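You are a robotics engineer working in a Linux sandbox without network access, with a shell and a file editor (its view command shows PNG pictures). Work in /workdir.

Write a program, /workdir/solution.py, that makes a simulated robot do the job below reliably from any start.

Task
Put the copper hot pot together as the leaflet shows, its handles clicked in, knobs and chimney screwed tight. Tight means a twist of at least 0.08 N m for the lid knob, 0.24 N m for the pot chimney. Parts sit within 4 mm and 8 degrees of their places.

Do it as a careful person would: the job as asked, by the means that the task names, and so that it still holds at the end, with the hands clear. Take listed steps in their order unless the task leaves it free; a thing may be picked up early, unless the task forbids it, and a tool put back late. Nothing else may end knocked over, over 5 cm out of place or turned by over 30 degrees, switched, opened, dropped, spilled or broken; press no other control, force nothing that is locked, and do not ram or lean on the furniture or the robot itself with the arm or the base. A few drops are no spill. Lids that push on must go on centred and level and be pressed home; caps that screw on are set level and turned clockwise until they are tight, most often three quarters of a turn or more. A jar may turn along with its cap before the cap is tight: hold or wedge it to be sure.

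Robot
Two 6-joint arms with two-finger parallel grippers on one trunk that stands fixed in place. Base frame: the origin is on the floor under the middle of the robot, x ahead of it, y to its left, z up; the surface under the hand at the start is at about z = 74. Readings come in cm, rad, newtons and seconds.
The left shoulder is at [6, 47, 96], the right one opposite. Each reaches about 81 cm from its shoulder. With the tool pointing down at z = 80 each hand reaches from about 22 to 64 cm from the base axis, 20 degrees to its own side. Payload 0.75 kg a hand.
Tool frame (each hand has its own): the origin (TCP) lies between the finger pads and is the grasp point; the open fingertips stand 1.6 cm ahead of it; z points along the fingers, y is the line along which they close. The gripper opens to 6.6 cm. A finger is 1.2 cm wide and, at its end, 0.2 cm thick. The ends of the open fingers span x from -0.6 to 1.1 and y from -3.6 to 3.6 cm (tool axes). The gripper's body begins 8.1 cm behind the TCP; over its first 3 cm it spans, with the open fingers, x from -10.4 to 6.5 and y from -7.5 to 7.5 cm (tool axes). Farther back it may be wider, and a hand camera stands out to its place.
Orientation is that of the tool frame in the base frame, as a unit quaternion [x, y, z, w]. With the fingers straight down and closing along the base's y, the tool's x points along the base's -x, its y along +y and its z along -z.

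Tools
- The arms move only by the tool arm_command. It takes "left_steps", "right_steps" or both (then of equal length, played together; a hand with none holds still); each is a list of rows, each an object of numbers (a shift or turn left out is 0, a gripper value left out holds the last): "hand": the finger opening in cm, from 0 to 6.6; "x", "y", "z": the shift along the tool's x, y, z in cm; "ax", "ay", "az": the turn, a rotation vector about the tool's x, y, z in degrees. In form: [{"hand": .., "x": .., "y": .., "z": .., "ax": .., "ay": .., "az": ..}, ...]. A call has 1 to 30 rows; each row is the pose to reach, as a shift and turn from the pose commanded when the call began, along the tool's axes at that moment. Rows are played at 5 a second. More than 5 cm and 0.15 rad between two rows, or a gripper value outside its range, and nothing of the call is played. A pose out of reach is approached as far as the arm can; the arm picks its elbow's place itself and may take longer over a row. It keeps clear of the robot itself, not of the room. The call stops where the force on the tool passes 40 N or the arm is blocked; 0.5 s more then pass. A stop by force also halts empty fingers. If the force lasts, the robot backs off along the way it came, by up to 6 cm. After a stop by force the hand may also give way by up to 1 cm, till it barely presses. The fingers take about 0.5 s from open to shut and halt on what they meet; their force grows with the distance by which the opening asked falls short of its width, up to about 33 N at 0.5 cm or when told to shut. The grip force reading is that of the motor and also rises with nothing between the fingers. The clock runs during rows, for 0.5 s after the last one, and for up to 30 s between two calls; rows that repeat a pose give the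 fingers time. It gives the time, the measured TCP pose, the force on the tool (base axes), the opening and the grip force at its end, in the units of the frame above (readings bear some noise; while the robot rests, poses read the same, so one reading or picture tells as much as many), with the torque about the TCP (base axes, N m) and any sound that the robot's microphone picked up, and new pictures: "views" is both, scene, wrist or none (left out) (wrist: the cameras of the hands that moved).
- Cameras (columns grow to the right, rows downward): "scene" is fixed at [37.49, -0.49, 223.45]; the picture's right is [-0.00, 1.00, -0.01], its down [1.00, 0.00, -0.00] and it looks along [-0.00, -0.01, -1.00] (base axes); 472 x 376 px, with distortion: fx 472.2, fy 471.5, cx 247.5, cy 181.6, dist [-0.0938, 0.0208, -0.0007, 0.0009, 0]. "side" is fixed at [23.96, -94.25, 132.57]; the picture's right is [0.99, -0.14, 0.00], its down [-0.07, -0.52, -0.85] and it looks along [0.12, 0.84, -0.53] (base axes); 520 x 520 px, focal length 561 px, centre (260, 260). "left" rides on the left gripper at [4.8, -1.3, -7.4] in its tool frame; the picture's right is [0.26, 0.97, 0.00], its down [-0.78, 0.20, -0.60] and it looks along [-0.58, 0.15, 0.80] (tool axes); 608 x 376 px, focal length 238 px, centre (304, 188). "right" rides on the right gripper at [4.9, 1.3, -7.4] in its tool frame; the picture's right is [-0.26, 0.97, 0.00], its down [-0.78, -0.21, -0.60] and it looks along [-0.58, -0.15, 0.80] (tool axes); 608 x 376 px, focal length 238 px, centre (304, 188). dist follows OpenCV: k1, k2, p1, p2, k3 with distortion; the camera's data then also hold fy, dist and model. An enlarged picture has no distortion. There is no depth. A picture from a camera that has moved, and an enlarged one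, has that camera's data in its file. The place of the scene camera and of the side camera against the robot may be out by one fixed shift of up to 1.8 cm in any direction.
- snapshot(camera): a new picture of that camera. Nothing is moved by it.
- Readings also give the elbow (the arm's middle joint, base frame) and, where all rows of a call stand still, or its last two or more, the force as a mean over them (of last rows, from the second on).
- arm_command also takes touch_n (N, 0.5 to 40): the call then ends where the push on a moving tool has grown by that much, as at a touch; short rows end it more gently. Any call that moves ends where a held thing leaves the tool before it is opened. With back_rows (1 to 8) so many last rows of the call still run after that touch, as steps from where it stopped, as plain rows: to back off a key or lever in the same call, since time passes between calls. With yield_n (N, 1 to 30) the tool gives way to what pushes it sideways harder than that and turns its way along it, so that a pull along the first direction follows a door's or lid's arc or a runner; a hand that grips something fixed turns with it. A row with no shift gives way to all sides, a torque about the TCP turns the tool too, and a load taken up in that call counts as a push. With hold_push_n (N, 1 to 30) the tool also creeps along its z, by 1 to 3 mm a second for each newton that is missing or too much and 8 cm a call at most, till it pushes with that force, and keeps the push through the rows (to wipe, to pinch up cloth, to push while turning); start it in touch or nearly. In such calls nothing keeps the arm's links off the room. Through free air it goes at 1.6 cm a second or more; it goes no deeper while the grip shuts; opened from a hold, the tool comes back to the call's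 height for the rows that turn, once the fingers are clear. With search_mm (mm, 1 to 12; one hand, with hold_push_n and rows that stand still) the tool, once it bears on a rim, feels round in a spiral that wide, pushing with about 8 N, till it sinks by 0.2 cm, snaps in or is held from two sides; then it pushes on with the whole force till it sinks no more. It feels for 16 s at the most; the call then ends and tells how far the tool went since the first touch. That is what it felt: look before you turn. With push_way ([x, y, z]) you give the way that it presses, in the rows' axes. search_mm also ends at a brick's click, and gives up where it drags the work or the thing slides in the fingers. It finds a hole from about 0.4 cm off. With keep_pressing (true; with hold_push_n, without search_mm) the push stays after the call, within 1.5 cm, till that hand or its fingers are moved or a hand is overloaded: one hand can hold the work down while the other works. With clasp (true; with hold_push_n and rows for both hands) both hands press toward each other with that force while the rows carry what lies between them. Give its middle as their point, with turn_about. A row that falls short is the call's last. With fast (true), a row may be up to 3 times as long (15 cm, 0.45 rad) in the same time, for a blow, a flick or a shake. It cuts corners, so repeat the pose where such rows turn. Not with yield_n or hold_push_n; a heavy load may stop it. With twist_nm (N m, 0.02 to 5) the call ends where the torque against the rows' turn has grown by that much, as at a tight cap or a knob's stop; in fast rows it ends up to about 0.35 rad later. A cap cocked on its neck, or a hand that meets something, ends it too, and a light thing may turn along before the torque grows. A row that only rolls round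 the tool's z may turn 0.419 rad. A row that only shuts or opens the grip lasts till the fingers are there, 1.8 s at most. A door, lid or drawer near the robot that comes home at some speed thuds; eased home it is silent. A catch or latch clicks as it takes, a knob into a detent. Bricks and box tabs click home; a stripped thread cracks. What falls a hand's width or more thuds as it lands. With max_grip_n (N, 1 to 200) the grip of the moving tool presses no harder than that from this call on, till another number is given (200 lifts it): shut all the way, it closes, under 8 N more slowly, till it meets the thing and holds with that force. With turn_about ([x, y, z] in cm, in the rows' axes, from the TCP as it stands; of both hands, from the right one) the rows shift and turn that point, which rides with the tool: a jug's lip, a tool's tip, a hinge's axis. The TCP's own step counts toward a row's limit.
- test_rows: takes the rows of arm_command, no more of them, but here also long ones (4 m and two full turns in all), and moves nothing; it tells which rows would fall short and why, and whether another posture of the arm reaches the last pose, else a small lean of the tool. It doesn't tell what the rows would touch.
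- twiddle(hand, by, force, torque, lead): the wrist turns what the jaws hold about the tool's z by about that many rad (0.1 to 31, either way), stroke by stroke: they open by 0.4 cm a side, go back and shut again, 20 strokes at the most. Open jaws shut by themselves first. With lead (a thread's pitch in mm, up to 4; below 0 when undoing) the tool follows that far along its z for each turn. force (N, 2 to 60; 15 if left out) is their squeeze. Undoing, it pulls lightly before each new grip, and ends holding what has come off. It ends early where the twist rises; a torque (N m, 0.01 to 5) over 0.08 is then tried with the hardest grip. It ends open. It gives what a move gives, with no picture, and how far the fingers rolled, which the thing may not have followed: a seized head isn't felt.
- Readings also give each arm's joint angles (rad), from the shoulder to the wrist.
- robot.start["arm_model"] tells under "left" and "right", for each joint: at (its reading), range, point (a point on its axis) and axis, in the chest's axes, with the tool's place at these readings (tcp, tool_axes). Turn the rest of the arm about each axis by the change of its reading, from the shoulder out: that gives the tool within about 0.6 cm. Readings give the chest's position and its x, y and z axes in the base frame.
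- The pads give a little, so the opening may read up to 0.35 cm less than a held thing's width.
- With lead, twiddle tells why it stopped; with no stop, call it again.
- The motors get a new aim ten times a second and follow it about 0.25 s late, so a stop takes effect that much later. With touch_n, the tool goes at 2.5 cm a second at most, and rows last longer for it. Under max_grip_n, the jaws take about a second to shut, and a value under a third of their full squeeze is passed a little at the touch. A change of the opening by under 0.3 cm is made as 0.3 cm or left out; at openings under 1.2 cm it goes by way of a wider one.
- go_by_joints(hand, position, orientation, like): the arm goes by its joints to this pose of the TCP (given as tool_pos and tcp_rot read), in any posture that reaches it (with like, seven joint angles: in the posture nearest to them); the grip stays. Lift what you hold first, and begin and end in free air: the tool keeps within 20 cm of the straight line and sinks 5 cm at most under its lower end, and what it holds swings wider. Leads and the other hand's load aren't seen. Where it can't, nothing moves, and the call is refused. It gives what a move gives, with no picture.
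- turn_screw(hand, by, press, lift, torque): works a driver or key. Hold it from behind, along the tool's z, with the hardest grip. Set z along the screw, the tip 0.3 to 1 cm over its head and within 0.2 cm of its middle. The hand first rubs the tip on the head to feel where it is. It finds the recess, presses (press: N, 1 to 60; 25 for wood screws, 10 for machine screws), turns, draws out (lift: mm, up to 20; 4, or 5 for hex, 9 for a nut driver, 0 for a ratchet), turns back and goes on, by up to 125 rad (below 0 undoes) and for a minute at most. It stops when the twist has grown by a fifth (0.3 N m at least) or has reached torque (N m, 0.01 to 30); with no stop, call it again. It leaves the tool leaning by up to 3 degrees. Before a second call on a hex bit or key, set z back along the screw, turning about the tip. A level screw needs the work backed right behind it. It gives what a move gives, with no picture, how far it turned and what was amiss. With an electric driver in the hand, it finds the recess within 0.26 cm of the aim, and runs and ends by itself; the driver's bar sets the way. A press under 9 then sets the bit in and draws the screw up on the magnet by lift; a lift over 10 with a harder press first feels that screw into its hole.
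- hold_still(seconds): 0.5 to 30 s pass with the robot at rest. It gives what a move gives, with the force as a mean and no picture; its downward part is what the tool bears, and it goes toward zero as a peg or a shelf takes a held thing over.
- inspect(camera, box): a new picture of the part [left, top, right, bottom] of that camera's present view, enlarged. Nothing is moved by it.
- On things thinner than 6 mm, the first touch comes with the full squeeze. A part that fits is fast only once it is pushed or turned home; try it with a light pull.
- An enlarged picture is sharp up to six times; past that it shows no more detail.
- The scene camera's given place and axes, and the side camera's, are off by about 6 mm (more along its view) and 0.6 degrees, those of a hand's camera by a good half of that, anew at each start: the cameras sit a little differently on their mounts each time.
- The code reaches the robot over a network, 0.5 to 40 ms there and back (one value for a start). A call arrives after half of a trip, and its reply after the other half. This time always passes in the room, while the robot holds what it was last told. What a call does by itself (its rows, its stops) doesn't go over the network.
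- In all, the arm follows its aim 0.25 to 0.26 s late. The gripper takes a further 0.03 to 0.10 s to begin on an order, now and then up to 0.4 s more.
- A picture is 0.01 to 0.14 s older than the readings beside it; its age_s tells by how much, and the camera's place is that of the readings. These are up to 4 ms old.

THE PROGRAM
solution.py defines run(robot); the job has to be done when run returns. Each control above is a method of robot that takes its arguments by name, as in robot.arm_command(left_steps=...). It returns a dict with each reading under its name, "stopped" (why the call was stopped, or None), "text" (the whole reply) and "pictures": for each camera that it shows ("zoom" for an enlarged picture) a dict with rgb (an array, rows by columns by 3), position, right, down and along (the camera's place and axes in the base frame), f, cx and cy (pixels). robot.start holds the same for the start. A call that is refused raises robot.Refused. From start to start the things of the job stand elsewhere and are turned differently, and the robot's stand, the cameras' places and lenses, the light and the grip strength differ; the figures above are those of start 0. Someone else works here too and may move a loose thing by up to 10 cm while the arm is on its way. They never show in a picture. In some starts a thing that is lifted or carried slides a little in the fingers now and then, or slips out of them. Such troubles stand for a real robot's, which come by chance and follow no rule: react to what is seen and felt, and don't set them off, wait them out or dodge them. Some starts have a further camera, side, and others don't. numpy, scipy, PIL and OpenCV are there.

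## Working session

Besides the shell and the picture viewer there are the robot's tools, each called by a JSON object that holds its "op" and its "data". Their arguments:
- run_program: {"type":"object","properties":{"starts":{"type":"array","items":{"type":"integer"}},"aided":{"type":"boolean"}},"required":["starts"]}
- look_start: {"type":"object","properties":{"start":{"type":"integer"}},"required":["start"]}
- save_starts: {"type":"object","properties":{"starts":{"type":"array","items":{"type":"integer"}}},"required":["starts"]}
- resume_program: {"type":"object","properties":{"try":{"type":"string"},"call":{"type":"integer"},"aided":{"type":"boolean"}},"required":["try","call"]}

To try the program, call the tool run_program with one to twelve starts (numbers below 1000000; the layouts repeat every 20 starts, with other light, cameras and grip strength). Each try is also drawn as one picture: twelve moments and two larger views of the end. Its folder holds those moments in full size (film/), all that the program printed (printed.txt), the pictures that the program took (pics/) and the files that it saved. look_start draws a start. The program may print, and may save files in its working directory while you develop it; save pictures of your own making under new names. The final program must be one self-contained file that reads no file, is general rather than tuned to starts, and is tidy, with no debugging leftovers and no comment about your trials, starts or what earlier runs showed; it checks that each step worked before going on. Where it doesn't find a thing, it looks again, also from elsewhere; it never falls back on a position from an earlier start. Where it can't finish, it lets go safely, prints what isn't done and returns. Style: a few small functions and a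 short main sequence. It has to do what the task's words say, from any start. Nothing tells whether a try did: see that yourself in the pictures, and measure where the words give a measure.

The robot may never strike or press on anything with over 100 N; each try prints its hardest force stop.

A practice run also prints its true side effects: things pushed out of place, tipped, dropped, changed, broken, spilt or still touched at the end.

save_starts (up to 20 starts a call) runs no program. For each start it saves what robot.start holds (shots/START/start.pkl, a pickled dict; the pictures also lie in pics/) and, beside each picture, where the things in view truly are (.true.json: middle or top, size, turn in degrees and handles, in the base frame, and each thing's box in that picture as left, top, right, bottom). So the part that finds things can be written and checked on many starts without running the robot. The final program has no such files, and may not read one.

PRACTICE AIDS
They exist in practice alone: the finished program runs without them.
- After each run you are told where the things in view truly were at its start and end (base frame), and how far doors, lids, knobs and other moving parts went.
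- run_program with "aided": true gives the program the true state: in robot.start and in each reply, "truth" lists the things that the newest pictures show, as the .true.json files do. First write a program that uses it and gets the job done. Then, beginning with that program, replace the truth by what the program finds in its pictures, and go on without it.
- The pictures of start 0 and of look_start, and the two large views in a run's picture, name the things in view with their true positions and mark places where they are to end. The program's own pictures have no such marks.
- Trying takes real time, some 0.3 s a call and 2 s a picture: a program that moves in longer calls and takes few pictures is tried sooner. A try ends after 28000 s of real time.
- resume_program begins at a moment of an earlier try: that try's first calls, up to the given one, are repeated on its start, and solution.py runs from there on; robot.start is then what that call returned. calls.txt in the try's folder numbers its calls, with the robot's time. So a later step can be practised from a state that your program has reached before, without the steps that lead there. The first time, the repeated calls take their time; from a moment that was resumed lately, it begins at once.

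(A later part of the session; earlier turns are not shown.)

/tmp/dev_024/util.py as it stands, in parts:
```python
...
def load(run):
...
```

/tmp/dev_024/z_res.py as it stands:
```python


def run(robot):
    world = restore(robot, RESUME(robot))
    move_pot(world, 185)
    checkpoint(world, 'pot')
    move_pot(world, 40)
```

```bash
cd /workdir && cat dev/i_steps.py dev/z_main.py dev/z_res.py dev/z_drop.py
```

```text
# ---------------------------------------------------------------- putting parts in

# Where a part is tried next when it has met a rim.
PECKS = .1 * np.array([(0, 0), (0, 0), (0, .7), (0, -.7), (.8, 0), (-.8, 0), (0, 1.4), (0, -1.4), (1.2, 1.2), (-1.2, -1.2),
                       (1.2, -1.2), (-1.2, 1.2)])
DOOR_TO_LEFT = 186


def cut_corner(world, arm, divider):
    """Looks at a divider's face: above 0 if its cut corner is on the side where it is thought to be."""
    tries = [divider.pose @ hand_pose((0, -4 * side, 11), 90 * side) for side in (1, -1)]
    travel(world, arm, min(tries, key=lambda T: arm.strain(T[None])[0]))
    view = look(world, arm, divider)
    side = np.sign(apply(inv(divider.pose), view.camera[:3, 3])[1])
    spots = lattice([.9, 1.2, 1.5, 1.8], [.4 * side], [.2, .4, .6])
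    uv = view.project(apply(divider.pose, np.r_[spots, spots * (-1, 1, 1)])).astype(np.float32)
    free, held = cv2.remap(tints(view).sum(0), uv[None], None, cv2.INTER_LINEAR).reshape(2, -1).mean(1)
    mark('cut', score=free - held)
    return free - held


def standoff(thing):
    """How far the highest point of a part's underside is above its seat."""
    points = thing.shape.points
    return apply(thing.offset, points[points[:, 2] < .01])[:, 2].max()


def entered(thing, z=0., slack=0.):
    """Whether a part is in its seat, down to a height or to where it comes to rest."""
    part = PARTS[thing.kind]
    return (thing.base is not None and norm(thing.offset[:2, 3]) < .6
            and standoff(thing) < max(z, part.rest) + min(.8, .55 * (part.depth - part.rest)) + slack)


def at_home(thing):
    return norm(thing.offset[:2, 3]) < .4 and standoff(thing) < .45 and tilt_of(thing.offset) < 6


def line_up(world, arm, thing, goal, point=(0, 0, 0)):
    """Brings a point of a held part to where goal(), a pose for the part, has it."""
    for tries in (3, 3, 2):
        if norm(gap_between(thing.pose, goal()) * LEVER) > 3:
            raise Mishap(f"the {thing.kind} is far off its way")
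        arm.reach(tool_for(thing, goal()), apply(thing.local, point), .05, 4., tries)
        look(world, arm, about=None if thing.kind == "lid" else apply(thing.pose, point))
        if norm((apply(goal(), point) - apply(thing.pose, point))[:2]) < .07:
            break


def lower_in(world, arm, thing):
    """Brings a held part over its seat and lowers it; where it meets a rim, it is lifted and tried again."""
    part, over = PARTS[thing.kind], lambda shift, z: thing.goal @ at(*shift, z)
    loose = [thing.base] * (thing.base is not world.pot)

    def sinks(shift, z, slack):
        arm.move(tool_for(thing, over(shift, z)), speed=3.)
        return entered(thing, z, slack)

    travel(world, arm, tool_for(thing, over(part.aside, part.depth + (3.5 if any(part.aside) else 2))))
    look(world, arm, world.pot, thing)
    for base in loose:
        world.blur(base, flat(.2))
        look(world, arm, base, about=focus(base))
    arm.reach(tool_for(thing, over(part.aside, part.depth + .9)), thing.local[:3, 3], .15, 6., 2)
    for peck, shift in enumerate(PECKS):
        look(world, arm, thing, *loose, about=focus(thing))
        line_up(world, arm, thing, lambda: over(shift, part.depth + .35))
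        down = all(sinks(shift, z, .04 * peck) for z in [*np.arange(part.depth - .7, part.rest + .3, -1.6), part.rest - .25])
        look(world, arm, about=focus(thing))
        mark('peck', down=down, height=standoff(thing), off=thing.offset[:3, 3])
        if down:
            return
        arm.move(at(z=part.depth + .5 - thing.offset[2, 3]) @ arm.pose, speed=4.)
        world.blur(thing, (.03, .01, .03, .2, 1, .3), arm.pose @ PAD)
        world.blur(thing.base, flat(.1 if loose else .02))
    raise Mishap(f"the {thing.kind} does not go in")


def slide_in(world, arm, pan):
    """Slides the ash pan in. It barely fits between its rails, so it enters rolled, with one edge between them;
    that edge is laid against its rail, and then the other one comes down. Its nose is down so that its handle
    clears the tray's rim."""
    pot, corner, door = world.pot, at(2.2, 8), lambda: apply(pot.pose, (0, -7, 1.5))

    def before(back, rise, side=0., roll=0.):
        dip = pose(turn=(-min(3.5, .6 * back + .5), 0, 0)) @ pose(turn=(0, roll, 0))
        return pan.goal @ at(side, -back, rise) @ corner @ dip @ inv(corner)

    def advances(back, *way):
        arm.move(tool_for(pan, before(back, *way)), speed=2.5)
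        world.blur(pan, (.03, .01, .03, .1, .5, .7), arm.pose @ PAD)
        world.blur(pot, flat(.05, .4))
        if back > 5:
            look(world, arm, pot, pan, about=door())
        mark('slid', off=pan.offset[:3, 3], corner=apply(pan.offset, (2.2, 8, 0)), turn=turn_of(pan.offset))
        return -pan.offset[1, 3] < max(back, 0) + .4

    if norm(pan.offset[:3, 3] * (8, 1, 4)) > 11:
        travel(world, arm, tool_for(pan, before(17, 2.5)))
        look(world, arm, pot, pan)
        arm.reach(tool_for(pan, before(12.6, 1, -.3, 9)), within=.15, speed=5., tries=2)
        look(world, arm, pot, pan, about=door())
    for side, roll in ((-.3, 9), (-.3, 9), (-.4, 10), (-.2, 8), (-.3, 11), (-.3, 7.5)):
        arm.move(tool_for(pan, before(10.4, .3, side, roll)), speed=3.)
        line_up(world, arm, pan, lambda: before(10.2, .1, side, roll), corner[:3, 3])
        steps = [(8.8, 0, side, roll), (7.8, -.05, side, roll), (7.8, -.1, .3, roll), (7.6, -.15, .3, -1), (5.5, 0), (3, 0), (1, 0), (-.35, 0)]
        if all(advances(*step) for step in steps):
            return
    raise Mishap("the pan does not go in")


def press_home(world, handle):
    """Presses on a handle's bar with both fingertips, harder and harder, till it clicks."""
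    touches = np.array([hand_pose((0, 0, 5.25), heading, pitch) @ at(-.3, 0, -2) for pitch in (0, 8, 16) for heading in (90, 270)])
    arm, touch, _ = best_arm(world, handle, (handle.pose[None], touches))
    travel(world, arm, at(z=3) @ handle.goal @ touch)
    look(world, arm, handle)
    arm.reach(at(z=1) @ handle.goal @ touch, within=.15, tries=2, hand=1.5)
    look(world, arm, handle, about=apply(handle.pose, (0, 0, 4)))
    arm.reach(at(z=.7) @ handle.goal @ touch, speed=4., tries=3)
    arm.move(at(z=-.1) @ handle.goal @ touch, speed=2.)
    for force, shift in lattice([7, 10, 13, 16, 20], [0, .3, -.3]):
        height = (arm.pose @ inv(touch) - handle.goal)[2, 3]
        if arm.clicked or height < -.7:
            break
        arm.move(handle.goal @ at(shift, 0, height - .2) @ touch, speed=1., push=(0, 0, -force))
        mark('press', force=force, shift=shift, off=(inv(handle.goal) @ arm.pose @ inv(touch))[:3, 3], clicked=arm.clicked)
    arm.move(at(z=4) @ arm.pose, speed=6.)
    arm.grip(6.6)
    if not arm.clicked:
        raise Mishap("the handle does not click in")
    return arm


def tightens(arm, least):
    """Turns a gripped part by short steps till the wrist is at its end, or it takes well over the least torque."""
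    felt = [0]
    while arm.rolled < 2.6:
        felt.append(arm.roll(.04 if felt[-1] > least else .25))
        if felt[-2] > least and felt[-1] > least + .04:
            mark('tight', felt=np.array(felt[-4:]))
            return True
    mark('stroke', to=max(felt))
    return False


def screw(world, arm, thing):
    """Runs a part down its thread, stroke by stroke, with a light push."""
    part, (least, height) = PARTS[thing.kind], THREADS[thing.kind]
    world.hand_over(thing, thing.base, thing.goal @ at(z=np.clip(thing.offset[2, 3], 0, part.rest)), flat(.05, 1))
    for _ in range(8):
        arm.play(arm.at_ease()[None], 1)
        arm.grip(opening(thing.kind), rest=3)
        arm.roll(-2.8 - arm.rolled)
        world.blur(world.pot, flat(.05, .5))
        world.blur(thing.base, flat(.05))
        world.blur(thing, (0, 0, part.rest / 3, 0, 0, 0))
        look(world, arm, thing, about=focus(thing))
        drift = apply(thing.pose, (0, 0, height)) - apply(arm.pose, PAD[:3, 3])
        if norm(drift * (1, 1, .5)) > .15:
            arm.reach(pose(drift) @ arm.pose, speed=3., within=.15, tries=3)
        arm.grip(0, rest=5, force=22.)
        if not holds(arm, thing):
            raise Mishap(f"the fingers miss the {thing.kind}")
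        arm.move(at(z=-.4 * part.rest) @ arm.pose, speed=2., push=(0, 0, -2))
        if tightens(arm, least):
            return
    raise Mishap(f"the {thing.kind} does not get tight")


def free_seats(world, kind):
    """The seats for a kind of part that are still empty, each as (what it is on, where)."""
    pot = world.pot
    seats = {"pan": [(pot, at(0, -4.4, .6))], "grate": [(pot, at(z=8.48))], "charcoal": [(pot, at(z=8.97))],
             "divider": [(pot, at(yaw=yaw) @ at(6.55, 0, 5.95)) for yaw in (45, 135, 225, 315)],
             "handle": [(pot, at(x, 0, 9.72, 90)) for x in (11.43, -11.43)],
             "lid": [(pot, at(z=11.48, yaw=yaw)) for yaw in (0, 180)],
             "knob": [(stud, at(z=1.68)) for stud in world.all("stud")], "chimney": [(pot, at(z=13.4))],
             "pipe": [(world.all("chimney")[0], at(z=6.33))], "cap": [(world.all("pipe")[0], at(z=4.23))]}[kind]
    taken = [apply(thing.pose, PARTS[kind].point) for thing in world.all(kind) if thing.placed]
    return [(base, seat) for base, seat in seats if all(norm(apply(base.pose @ seat, PARTS[kind].point) - p) > 3 for p in taken)]


def best_seat(world, arm, thing):
    """The cost, grip and seat that suit an arm best."""
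    kind, plans = thing.kind, []
    turns = {"pan": [0], "divider": [0], "lid": [0], "handle": [0, 180]}.get(kind, ROUND)
    holds = inv(thing.local)[None] if thing.carrier is arm else grips(kind)
    for base, seat in free_seats(world, kind):
        cost, hold, goal = choose(world, arm, thing, np.array([base.pose @ seat @ at(yaw=turn) for turn in turns]), holds)
        plans.append((cost, hold, base, inv(base.pose) @ goal))
    mark('plan', kind=kind, cost=np.array([plan[0] for plan in plans]))
    return min(plans, key=lambda plan: plan[0])


def nearest_arm(world, thing):
    return min(world.arms, key=lambda arm: norm(thing.pose[:2, 3] - arm.shoulder[:2]) * (thing.carrier is not arm))


def fetch(world, arm, thing):
    """Turns the pot, or the part, till an arm can bring the part in, and picks it up."""
    kind, pot = thing.kind, world.pot
    if kind == "pan":
        move_pot(world, DOOR_TO_LEFT)
    if kind == "divider" and cut_corner(world, arm, thing) < 0:
        world.flip(thing)
    cost, hold, base, seat = best_seat(world, arm, thing)
    if kind == "pan" and cost > 20:
        _, hold, goal = choose(world, arm, thing, at(*thing.pose[:3, 3], yaw_of(pot.pose))[None], grips(kind))
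        take(world, arm, thing, hold)
        lift(world, arm, thing)
        put_down(world, arm, thing, goal)
        cost, hold, base, seat = best_seat(world, arm, thing)
    elif cost > 3 and kind not in ("pan", "pipe", "cap"):
        out = apply(base.pose @ seat, PARTS[kind].point)[:2] - pot.pose[:2, 3]
        home = arm.shoulder[:2] - pot.pose[:2, 3]
        turn = wrap(np.degrees(np.arctan2(home[1], home[0]) - np.arctan2(out[1], out[0])))
        move_pot(world, yaw_of(pot.pose) + turn * (norm(out) > 2) - 45 * np.sign(turn) * (kind == "divider"))
        cost, hold, base, seat = best_seat(world, arm, thing)
    park(world, world.other(arm))
    inside = thing.carrier is pot
    take(world, arm, thing, hold)
    if not (inside and kind == "pan"):
        lift(world, arm, thing)


def bring_in(world, thing):
    """Brings a part into its seat, from wherever it is."""
    arm = nearest_arm(world, thing)
    if thing.carrier is not arm:
        fetch(world, arm, thing)
    elif norm(work_place(world) - world.pot.pose[:3, 3]) > 3:
        move_pot(world, yaw_of(world.pot.pose))
        park(world, world.other(arm))
    _, _, thing.base, thing.seat = best_seat(world, arm, thing)
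    (slide_in if thing.kind == "pan" else lower_in)(world, arm, thing)


def screw_home(world, thing):
    """Screws a part tight. A hand that holds it at a slant cannot turn it, and gives way to a better grip."""
    arm = thing.carrier
    if arm in world.arms and tilt_of(arm.pose) < 174:
        let_go(world, arm, thing, thing.base, thing.goal @ at(z=PARTS[thing.kind].rest))
    if thing.carrier is not arm or arm not in world.arms:
        arm, hold, _ = best_arm(world, thing, (thing.pose[None], grips(thing.kind, [0])))
        take(world, arm, thing, hold)
    screw(world, arm, thing)
    return arm


def install(world, thing):
    """Brings a part to its seat and home, from whatever state it is in."""
    if not (thing.kind in ("handle", *THREADS) and entered(thing, slack=.2)):
        bring_in(world, thing)
    arm = screw_home(world, thing) if thing.kind in THREADS else thing.carrier
    if arm in world.arms:
        let_go(world, arm, thing, thing.base, thing.goal)
    if thing.kind == "handle" and not (world.left.clicked or world.right.clicked):
        arm = press_home(world, thing)
    look(world, arm, thing, about=focus(thing))
    mark('placed', kind=thing.kind, off=thing.offset[:3, 3], turn=turn_of(thing.offset))
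    if not at_home(thing):
        raise Mishap(f"the {thing.kind} does not sit right")
    thing.placed = True


# ---------------------------------------------------------------- trouble

def back_off(world, arm):
    """Brings a hand away from whatever it was at; it keeps only a part that it still holds."""
    thing = held_by(world, arm)
    if thing is world.pot:
        let_go(world, arm, thing, None, upright(thing.pose, TABLE))
    elif thing and holds(arm, thing):
        return
    elif thing and thing.base and norm(thing.offset[:3, 3] * (1, 1, .3)) < 1.5:
        world.hand_over(thing, thing.base, thing.goal @ at(z=PARTS[thing.kind].rest), ASKEW[0])
    elif thing:
        world.hand_over(thing, None, upright(thing.pose, TRAY), flat(1, 5))
    if arm.gap < 6.4:
        arm.grip(min(6.6, arm.gap + 1.2), rest=3)
        arm.move(arm.pose @ BACK, speed=6.)
        arm.grip(6.6)


def recover(world, thing):
    """Clears the view and finds the pot and a part afresh."""
    for arm in world.arms:
        back_off(world, arm)
        park(world, arm)
    find_again(world, world.pot)
    if thing and thing.carrier not in (*world.arms, *world.family(world.pot)):
        find_again(world, thing)


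def persist(world, step, thing=None, tries=3):
    """Does a step, and begins it anew after a mishap."""
    for attempt in range(tries):
        try:
            if attempt:
                recover(world, thing)
            return step(world, thing) if thing else step(world)
        except Mishap as mishap:
            print(f"trouble: {mishap}")
            mark('MISHAP', what=str(mishap))
    raise Mishap("it was tried several times")


ORDER = ["pan", "grate", "charcoal"] + ["divider"] * 4 + ["handle"] * 2 + ["lid"] * 2 + ["knob"] * 2 + ["chimney", "pipe", "cap"]


def prepare(robot):
    world = World(robot)
    for arm in world.arms:
        side = np.sign(arm.shoulder[1])
        arm.swing_to(arm.postures(hand_pose((11, 27 * side, 105), -90 * side)[None])[0][0])
    survey(world)
    for thing in world.things:
        world.blur(thing, flat(.08, .7))
    for arm in world.arms:
        calibrate(world, arm)
    persist(world, find_door)
    return world


def run(robot):
    world = resumed(robot) or prepare(robot)
    for k, kind in enumerate(ORDER):
        if k >= sum(t.placed for t in world.things):
            checkpoint(world, k)
            persist(world, install, min((t for t in world.all(kind) if not t.placed), key=lambda t: t.pose[0, 3]))
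    for arm in world.arms:
        park(world, arm)


def run(robot):
    world = resumed(robot)
    first = sum(t.placed for t in world.things)
    for kind in ORDER[first:first + (1 if first == 0 else 2)]:
        persist(world, install, min((t for t in world.all(kind) if not t.placed), key=lambda t: t.pose[0, 3]))


def run(robot):
    world = prepare(robot)
    luck = np.random.default_rng(int(abs(robot.start['left_tool_pos'][0]) * 1000))
    dropped = []
    for kind in ["divider"] * 4 + ["handle"] * 2 + ["charcoal", "knob", "grate"]:
        thing = min((t for t in world.all(kind) if t not in dropped), key=lambda t: t.pose[0, 3]); dropped.append(thing)
        arm = nearest_arm(world, thing)
        try:
            park(world, world.other(arm))
            take(world, arm, thing, choose(world, arm, thing, thing.pose[None], grips(kind, (0, 8, 16)))[1])
            h = luck.uniform(2.2, 4)
            arm.move(at(z=h) @ arm.pose, speed=4.)
            arm.grip(PARTS[kind].width + .5, rest=3); arm.grip(min(6.6, PARTS[kind].width + 1.2))
            mark('drop', kind=kind, h=h, was=thing.pose)
        except Mishap as e:
            print(kind, e)
        if thing.carrier is arm: world.hand_over(thing, None, upright(thing.pose, TRAY), flat(1, 5))
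        arm.move(at(z=5) @ arm.pose); arm.grip(6.6)
    for arm in world.arms: park(world, arm)
    checkpoint(world, 'dropped')
```

```bash
cd /workdir && cat dev/hooks.py dev/util.py dev/fake.py dev/brief.py dev/odd.py dev/sub.py dev/see.py
```

```text
# ================================================================ DEV HOOKS
import pickle as _pk, time as _tm, traceback as _tb, sys as _sys, io as _io
np.set_printoptions(precision=2, suppress=True, linewidth=170)
cv2.setNumThreads(1)
LOG = []
NCALL = [0]
def mark(tag, **k):
    LOG.append(dict(name='mark', tag=tag, n=NCALL[0], **k))
class Spy:
    def __init__(s, robot):
        s._r = robot; s.start = robot.start; s.Refused = robot.Refused; s.last = r = robot.start; s.key = r['t'], [r['left_tool_pos'], r['right_tool_pos']]
        LOG.append(dict(name='start', tag='', reply=_pack(robot.start), n=0))
    def __getattr__(s, name):
        def f(**k):
            who = []; fr = _sys._getframe(1)
            while fr and fr.f_code.co_name != 'run':
                who.append(fr.f_code.co_name); fr = fr.f_back
            r = getattr(s._r, name)(**k); NCALL[0] += 1; s.last = r
            if 't' in r and 'left_tool_pos' in r: s.key = r['t'], [r['left_tool_pos'], r['right_tool_pos']]
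            LOG.append(dict(name=name, tag='', args=k, reply=_pack(r), n=NCALL[0], wall=_tm.time(), cpu=_tm.process_time(), who=who[::-1]))
            return r
        return f
def _pack(r):
    r = dict(r)
    if r.get('pictures'):
        r['pictures'] = {c: {**p, 'rgb': None} for c, p in r['pictures'].items()}
    return r
class _P(_pk.Pickler):
    def persistent_id(s, o):
        if isinstance(o, Spy): return 'robot'
        if isinstance(o, type) and o.__name__ in ('World', 'Arm', 'Thing', 'Shape'): return 'class ' + o.__name__
        if isinstance(o, Shape):
            for k, v in SHAPES.items():
                if v is o: return 'shape ' + k
            return 'none'
def _dumps(world):
    b = _io.BytesIO(); _P(b).dump(world); return b.getvalue()
def _loads(data, robot):
    class U(_pk.Unpickler):
        def persistent_load(s, k):
            return robot if k == 'robot' else None if k == 'none' else globals()[k[6:]] if k[:5] == 'class' else SHAPES[k[6:]]
    return U(_io.BytesIO(data)).load()
def checkpoint(world, name):
    world.robot.hold_still(seconds=.5); mark('checkpoint', label=name)
    open(f'world_{name}.pkl', 'wb').write(_pk.dumps((_dumps(world), None, NCALL[0], *world.robot.key)))
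def resumed(robot):
    import glob
    if robot.start['t'] < 1: return None
    for path in sorted(glob.glob('/workdir/runs/*/world_*.pkl'))[::-1]:
        key = _pk.load(open(path, 'rb'))[3:]
        if key and abs(key[0] - robot.start['t']) < .6 and np.allclose(key[1], [robot.start['left_tool_pos'], robot.start['right_tool_pos']], atol=.1):
            return restore(robot, path)
    raise RuntimeError('no checkpoint')
def restore(robot, path):
    data, scene, n = _pk.load(open(path, 'rb'))[:3]; world = _loads(data, robot); NCALL[0] = n
    for a in world.arms: a.clockwise = np.sign(a.axes[5] @ a.home[:3, 2])
    if not world.all('stud'):
        for lid in world.all('lid'):
            stud = world.add(Thing('stud', at(0, -6.46), lid), flat(.02))
            for k in world.all('knob'):
                if k.carrier is lid: k.carrier, k.local = stud, inv(stud.local) @ k.local
    for t in world.all('stud'):
        if t.local[2,3]<.05: t.local=t.local@at(z=.1)
    for t in world.things: t.seat, t.base = getattr(t, 'seat', None), getattr(t, 'base', None)
    return world
_refine = World.refine
def _logged_refine(world, view, things, sought=(), reaches=(6, 3, 3)):
    before = [t.pose for t in world.things]; arms = [a.pose for a in world.arms]
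    out = _refine(world, view, things, sought, reaches)
    mark('refine', camera=view.camera, side=getattr(view.eye.carrier, 'side', 'scene'), before=before, arms0=arms, arms=[a.pose for a in world.arms], gaps=[a.gap for a in world.arms],
         things=[(t.kind, t.pose, getattr(t.carrier, 'side', getattr(t.carrier, 'kind', None)), out.get(t)) for t in world.things], sought=[s[0].kind for s in sought],
         fingers=[v for t, v in out.items() if t.kind == 'fingers'])
    return out
World.refine = _logged_refine
_follow = Arm.follow
def _logged_follow(arm, path, speed, *a, **k):
    goal = arm.true_chain(path[-1])[0][0]; start = arm.pose
    try:
        return _follow(arm, path, speed, *a, **k)
    finally:
        mark('follow', side=arm.side, start=start, goal=goal, got=arm.pose, q=arm.q, want=path[-1])
Arm.follow = _logged_follow
_run = run
def run(robot):
    try:
        _run(Spy(robot))
    except BaseException:
        print(_tb.format_exc()[-700:])
    finally:
        _pk.dump(LOG, open('log.pkl', 'wb'))
import os
os.environ['OMP_NUM_THREADS']='1'; os.environ['OPENBLAS_NUM_THREADS']='1'
import sys,pickle,json,glob,time
sys.path[:0]=['/workdir/dev','/workdir']
for _p in sorted(glob.glob('/workdir/dev/[a-o]_*.py')): exec(compile(open(_p).read(),_p,'exec'))
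cv2.setNumThreads(1)
MARKS=[]
def mark(tag,**k): MARKS.append((tag,k))
from PIL import Image, ImageDraw
from mont import mont
np.set_printoptions(precision=2,suppress=True,linewidth=170)
def overlay(v,things,scale=2,occ=(),spacing=3,text='',gamma=.7,colour=(0,255,255)):
    """things, occ: lists of (shape, T)"""
    im=cv2.resize((255*(v.rgb/255.)**gamma).astype(np.uint8),None,fx=scale,fy=scale,interpolation=cv2.INTER_CUBIC)
    solids=[v.solid(*a) for a in list(things)+list(occ)]
    for sh,T in things:
        m=v.outline(sh,T,solids,spacing)
        for u in v.project(apply(T,m[:,0])): cv2.circle(im,tuple(np.round(((u+.5)*scale-.5)*16).astype(int)),int(5*scale),colour,-1,cv2.LINE_AA,4)
    cv2.putText(im,str(text),(4,16),0,.5,(255,255,0),1)
    return Image.fromarray(im)
NAMES={'copper hot pot':'pot','ash pan':'pan','fire grate':'grate','charcoal stick':'charcoal','broth divider':'divider','half lid':'lid','draught pipe':'pipe','damper cap':'cap','loop handle':'handle','lid knob':'knob','pot chimney':'chimney'}
def truth_pose(t):
    n=NAMES[t['name']]; T=at(*t['centre'][:2],t['foot_top_z'][0],t['yaw'])
    if n=='lid': T=T@at(0,5.02)
    if n=='handle': T=T@at(yaw=90)
    return n,T
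def truth_things(s):
    seen={}
    for f in glob.glob(f'/workdir/shots/{s%20}/pics/*.true.json'):
        for t in json.load(open(f))['things']: seen[t['name'],tuple(t['centre'])]=t
    return [truth_pose(seen[k]) for k in sorted(seen)]
class Lazy(dict):
    def __getitem__(s,k):
        if k=='rgb' and s.get('rgb') is None: return np.array(Image.open(s['file']).convert('RGB'))
        return dict.__getitem__(s,k)
def load(run):
    L=pickle.load(open(f'/workdir/runs/{run}/log.pkl','rb'))
    files=sorted(glob.glob(f'/workdir/runs/{run}/pics/*.png'),key=lambda f:int(os.path.basename(f).split('_')[0]))
    need=[(l,c) for l in L[1:] for c in (l.get('reply',{}).get('pictures') or {})]
    later=files[len(files)-len(need):]
    for (l,c),f in zip(need,later):
        p=l['reply']['pictures'][c]=Lazy(l['reply']['pictures'][c],file=f)
        if p.get('rgb') is not None and p['rgb'].ndim<3: p['rgb']=cv2.imdecode(p['rgb'],1)
    P=L[0]['reply'].get('pictures') or {}
    for c in P: P[c]=Lazy(P[c],file=f'/workdir/runs/{run}/pics/000_{c}.png',rgb=None)
    return L
class Stub:
    def __init__(s,start): s.start=start
"""Kinematic smoke test: python3 dev/fake.py 0 1 2 (uses solution.py as built, no vision, no contact)."""
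import os
os.environ['OMP_NUM_THREADS']='1'; os.environ['OPENBLAS_NUM_THREADS']='1'
import pickle,sys,time,numpy as np
sys.path[:0]=['/workdir','/workdir/dev']
import solution as S
import util as U
class Fake:
    class Refused(Exception): pass
    def __init__(s,n):
        s.n=n; s.start=pickle.load(open(f'/workdir/shots/{n}/start.pkl','rb')); s.A={h:S.Arm(s,h) for h in('left','right')}; s.r=dict(s.start); s.t=0; s.T={}; s.r['text']='click'; s.worst={}; s.calls=0
    def put(s,h,T):
        a=s.A[h]; q,m=a.solve(T[None],a.q); a.q=q[0]; s.T[h]=T
        if m[0]>.05 or (abs(q[0,3:])>3.05).any() or q[0,4]>2.19: print('  LIMIT',h,q[0],m)
        s.r[h+'_tool_pos']=T[:3,3]; s.r[h+'_tcp_rot']=S.Rotation.from_matrix(T[:3,:3]).as_quat(); s.r[h+'_joint angles']=np.insert(q[0],2,0)
    def go_by_joints(s,hand,position,orientation,like):
        s.A[hand].q=np.array(like)[S.JOINTS]; s.put(hand,S.frame_of(S.Rotation.from_quat(orientation).as_matrix().T,position)); s.t+=2; return dict(s.r)
    def arm_command(s,**k):
        s.calls+=1
        for h in s.A:
            T0=P=s.T[h]
            for r in k.get(h+'_steps',[]):
                T=T0@S.pose([r.get(a,0) for a in 'xyz'],[r.get('a'+a,0) for a in 'xyz']); g=S.gap_between(P,T); P=T; s.t+=.2
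                assert S.norm(g[:3])<5 and (S.norm(g[3:])<.15 or S.norm(g[:3])<1e-2 and S.norm(g[3:])<.419),g
                s.put(h,T)
                if 'hand' in r:
                    near=getattr(s,'taken',None)
                    s.r[h+'_finger_gap']=r['hand'] if r['hand']>0 else S.PARTS[near.kind].width
        s.t+=.5
        return dict(s.r)
def survey(w):
    o=pickle.load(open(f'/tmp/world{w.robot._r.n}.pkl','rb')); tt=U.truth_things(w.robot._r.n); w.robot._r.world=w; w.front=o.front
    for t in o.things:
        T=t.pose; c=[T for n,T in tt if n==t.kind]
        if t.kind in('pot','divider'): T=S.at(*T[:3,3],S.yaw_of(min(c,key=lambda C:S.norm(C[:2,3]-T[:2,3]))))
        w.add(S.Thing(t.kind,S.upright(T,S.TABLE if t.kind in('pot','tray') else S.TRAY)),S.flat(.1,1))
    w.pot=w.all('pot')[0]
    for lid in w.all('lid'): w.add(S.Thing('stud',S.at(0,-6.46,.1),lid),S.flat(.02))
import itertools; CY=itertools.cycle([False,False,True])
class V:
    def __getattr__(s,k): return lambda *a,**k: np.ones((9,2,3))
if __name__=='__main__':
    import __main__; __main__.World,__main__.Thing,__main__.Arm,__main__.Shape=S.World,S.Thing,S.Arm,S.Shape
    S.survey=survey; S.World.refine=lambda w,v,things,*a,**k:{t:1. for t in things}; S.World.hand_view=lambda w,a,about=None:V()
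    S.Arm.lag=lambda a,q,way,push:0*q; S.checkpoint=lambda *a:None; S.tightens=lambda a,l:(a.roll(5.4),next(CY))[1]; S.cut_corner=lambda *a:1.; S.World.scan_yaw=lambda *a:None; S.World.spot=lambda *a:1.
    import builtins
    U.World,U.Thing,U.Arm,U.Shape
    sys.modules['builtins'].__dict__.update(World=S.World,Thing=S.Thing,Arm=S.Arm,Shape=S.Shape)
    sys.modules['util'].__dict__.update(World=S.World,Thing=S.Thing,Arm=S.Arm,Shape=S.Shape)
    _take,_choose=S.take,S.choose
    def take(w,a,t,hold,*r,**k):
        print(f'{a.side[0]}:{t.kind[:3]}/%.0f'%(180-S.tilt_of(hold)),end=' '); w.robot._r.taken=t; return _take(w,a,t,hold,*r,**k)
    S.take=take
    for n in map(int,sys.argv[1:]):
        f=Fake(n); t0=time.time(); print(n,end=' '); S.LOG.clear()
        try: S._run(S.Spy(f))
        except S.Mishap as e: print('MISHAP',e)
        print('t %.0f calls %d cpu %.0f'%(f.t,f.calls,time.time()-t0),flush=True)
"""python3 dev/brief.py RUN... : the marks of a run, in short"""
import sys
sys.path.insert(0,'/workdir/dev')
from util import *
def f(a,n=2): return ' '.join(f'%.{n}f'%x for x in np.atleast_1d(a))
for run in sys.argv[1:]:
    L=pickle.load(open(f'/workdir/runs/{run}/log.pkl','rb')); out=[run]; t=0
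    for l in L[1:]:
        g=l['tag']
        if l['name']!='mark':
            r=l['reply']; t=r.get('t',t)
            for x in r['text'].splitlines():
                if 'heard' in x: out.append(f"{x[7:30]}@{l['n']}")
            if l['name']=='arm_command' and l['who'][-4:-2]==['take','grip'] and 'move_pot' in l['who']: out.append('POT')
        elif g=='checkpoint': out.append(f"\n k{l['label']}@{l['n']} t{t:.0f}")
        elif g=='peck': out.append('peck%s(%.2f)'%('+' if l['down'] else '-',l['height']))
        elif g=='placed': out.append(f"{l['kind']} {f(10*l['off'],1)} /{norm(l['turn'][:2]):.0f}d")
        elif g=='tight': out.append('T(%s)'%f(l['felt']))
        elif g=='stroke': out.append('S%.2f'%l['to'])
        elif g=='MISHAP': out.append(f"!!{l['n']} {l['what'][:70]}!!")
        elif g=='spot' and 'far' in l: out.append(f"moved@{l['n']} {l['kind']} {f(l['motion'],1)}")
        elif g=='again': out.append(f"again {l['kind']} {l['score']:.2f} by {f(l['by'],1)}")
        elif g=='yaw' and abs(l['by'])>4 and l['n']>10: out.append(f"yaw{l['by']:.0f}")
        elif g=='slid' and -l['off'][1]>9.3: out.append('blocked')
        elif g=='press' and l['clicked']: out.append(f"{l['force']}N{l.get('shift','')}")
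    print(' '.join(out))
"""python3 dev/odd.py RUN... : only the steps of brief.py with something odd in them"""
import subprocess,sys,re
for line in subprocess.run(['python3','/workdir/dev/brief.py']+sys.argv[1:],capture_output=True,text=True).stdout.splitlines():
    odd=not line.startswith(' k') or re.search(r'!!|peck-|moved|blocked|thud|crack|POT.*POT|yaw|again',line) or ('handle' in line and 'snap' not in line)
    m=re.search(r'(\w+) (-?[\d.]+) (-?[\d.]+) (-?[\d.]+) /(\d+)d',line)
    if m and (max(abs(float(x)) for x in m.groups()[1:4])>2.5 or int(m[5])>2): odd=True
    if odd: print(line[:int(__import__('os').environ.get('W',330))])
def sub(f,*pairs):
    s=open('/workdir/dev/'+f).read()
    for a,b in zip(pairs[::2],pairs[1::2]):
        assert s.count(a)==1,(f,a,s.count(a)); s=s.replace(a,b)
    open('/workdir/dev/'+f,'w').write(s)
def cut(f,a,b,new):
    s=open('/workdir/dev/'+f).read(); assert s.count(a)==1,(f,a); i=s.index(a); j=s.index(b,i+1) if b else len(s)
    open('/workdir/dev/'+f,'w').write(s[:i]+new+s[j:])
"""python3 dev/see.py RUN cols scale call... : pictures with the fitted outlines (-call: plain)"""
import sys
sys.path.insert(0,'/workdir/dev')
from util import *
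def view_of(L,n):
    l=[l for l in L if l['n']==n and l['name'] in('snapshot','inspect')][0]; p=list(l['reply']['pictures'].values())[0]
    m=[m for m in L if m['n']==n and m['tag']=='refine']; m=m[-1] if m else None
    return View(p,Thing('camera',m['camera'] if m else camera_of(p))),m
if __name__=='__main__':
    ims=[]; run=None
    for a in sys.argv[3:]:
        if '_' in a: run=a; L=load(run); continue
        crop=None
        if ':' in a: a,crop=a.split(':'); crop=list(map(int,crop.split(',')))
        n=int(a); v,m=view_of(L,abs(n)); sc=float(sys.argv[2]); th=[]
        if m and n>0:
            th=[(SHAPES[k],T) for k,T,c,ag in m['things']]
            if m['side']!='scene': k=int(m['side']=='right'); th.append((Shape(*finger_pieces(m['gaps'][k])),m['arms'][k]))
        im=overlay(v,th,sc,spacing=5,text=f'{run} {n}')
        ims.append(im.crop([int(c*sc) for c in crop]) if crop else im)
    mont(ims,'/workdir/pics/m.png',int(sys.argv[1]),1)
```

```bash
cd /workdir && cat > /tmp/dr.py <<'E'
import sys
sys.path.insert(0,'/workdir/dev')
from util import *
for s in (1,5,8,13):
    L=pickle.load(open(f'/workdir/runs/028_start{s}/log.pkl','rb'))
    last={}
    for l in L:
        for t in l.get('reply',{}).get('truth',[]) or []:
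            last[t.get('id',None) or (t['name'],)]=t
    tr=[l['reply']['truth'] for l in L if l.get('reply',{}).get('truth')]
    print(s,len(tr))
    for t in tr[-1]:
        if t['name'] in('broth divider','loop handle'): print('  ',{k:v for k,v in t.items() if k not in('box',)})
    break
E
python3 /tmp/dr.py; ls runs/028_start1 | head; tail -c 1500 runs/028_start13/printed.txt
```

```text
1 140
   {'name': 'broth divider', 'centre': [32.6, -48.3, 76.9], 'size': [5.5, 0.3, 5.1], 'yaw': -104.0, 'tilt': 0, 'foot_top_z': [74.4, 79.5]}
   {'name': 'broth divider', 'centre': [36.4, -49.2, 76.9], 'size': [5.5, 0.3, 5.1], 'yaw': -104.0, 'tilt': 0, 'foot_top_z': [74.4, 79.5]}
   {'name': 'broth divider', 'centre': [42.6, -50.9, 75.9], 'size': [5.5, 0.3, 5.1], 'yaw': -105.0, 'tilt': 90, 'foot_top_z': [75.8, 76.0]}
   {'name': 'broth divider', 'centre': [44.2, -51.1, 78.6], 'size': [5.5, 0.3, 5.1], 'yaw': -105.0, 'tilt': 0, 'foot_top_z': [76.0, 81.1]}
   {'name': 'loop handle', 'centre': [48.2, 35.0, 77.3], 'size': [0.8, 5.3, 5.7], 'yaw': -92.0, 'tilt': 0, 'foot_top_z': [74.4, 80.1]}
   {'name': 'loop handle', 'centre': [57.2, 34.6, 77.3], 'size': [0.8, 5.3, 5.7], 'yaw': -92.0, 'tilt': 0, 'foot_top_z': [74.4, 80.1]}
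calls.txt
film
film.png
log.pkl
pics
printed.txt
solution.py
world_dropped.pkl
grate the grate is not where it should be
```

```bash
cd /workdir && cat > /tmp/dr.py <<'E'
import sys
sys.path.insert(0,'/workdir/dev')
from util import *
for s in (1,5,8,13):
    L=pickle.load(open(f'/workdir/runs/028_start{s}/log.pkl','rb'))
    tr=[(l['n'],l['reply']['truth']) for l in L if l.get('reply',{}).get('truth')]
    for n,T in tr[::-1]:
        d=[t for t in T if t['name']=='broth divider']
        if len(d)==4:
            print(s,n,[(t['centre'],t['tilt'],t['foot_top_z'][0]) for t in d]); break
E
python3 /tmp/dr.py
```

```text
1 139 [([32.6, -48.3, 76.9], 0, 74.4), ([36.4, -49.2, 76.9], 0, 74.4), ([42.6, -50.9, 75.9], 90, 75.8), ([44.2, -51.1, 78.6], 0, 76.0)]
5 149 [([30.6, -42.2, 76.9], 0, 74.4), ([34.9, -43.5, 76.7], 43, 72.9), ([38.6, -41.2, 76.9], 0, 74.4), ([42.5, -40.7, 76.9], 0, 74.4)]
8 141 [([33.2, -42.2, 76.9], 0, 74.4), ([37.2, -42.0, 76.9], 0, 74.4), ([41.2, -41.8, 76.9], 0, 74.4), ([45.2, -41.5, 76.9], 0, 74.4)]
13 139 [([27.9, -40.3, 76.9], 0, 74.4), ([31.9, -40.6, 76.9], 0, 74.4), ([36.0, -40.6, 76.9], 0, 74.4), ([40.0, -42.4, 76.7], 43, 72.9)]
```

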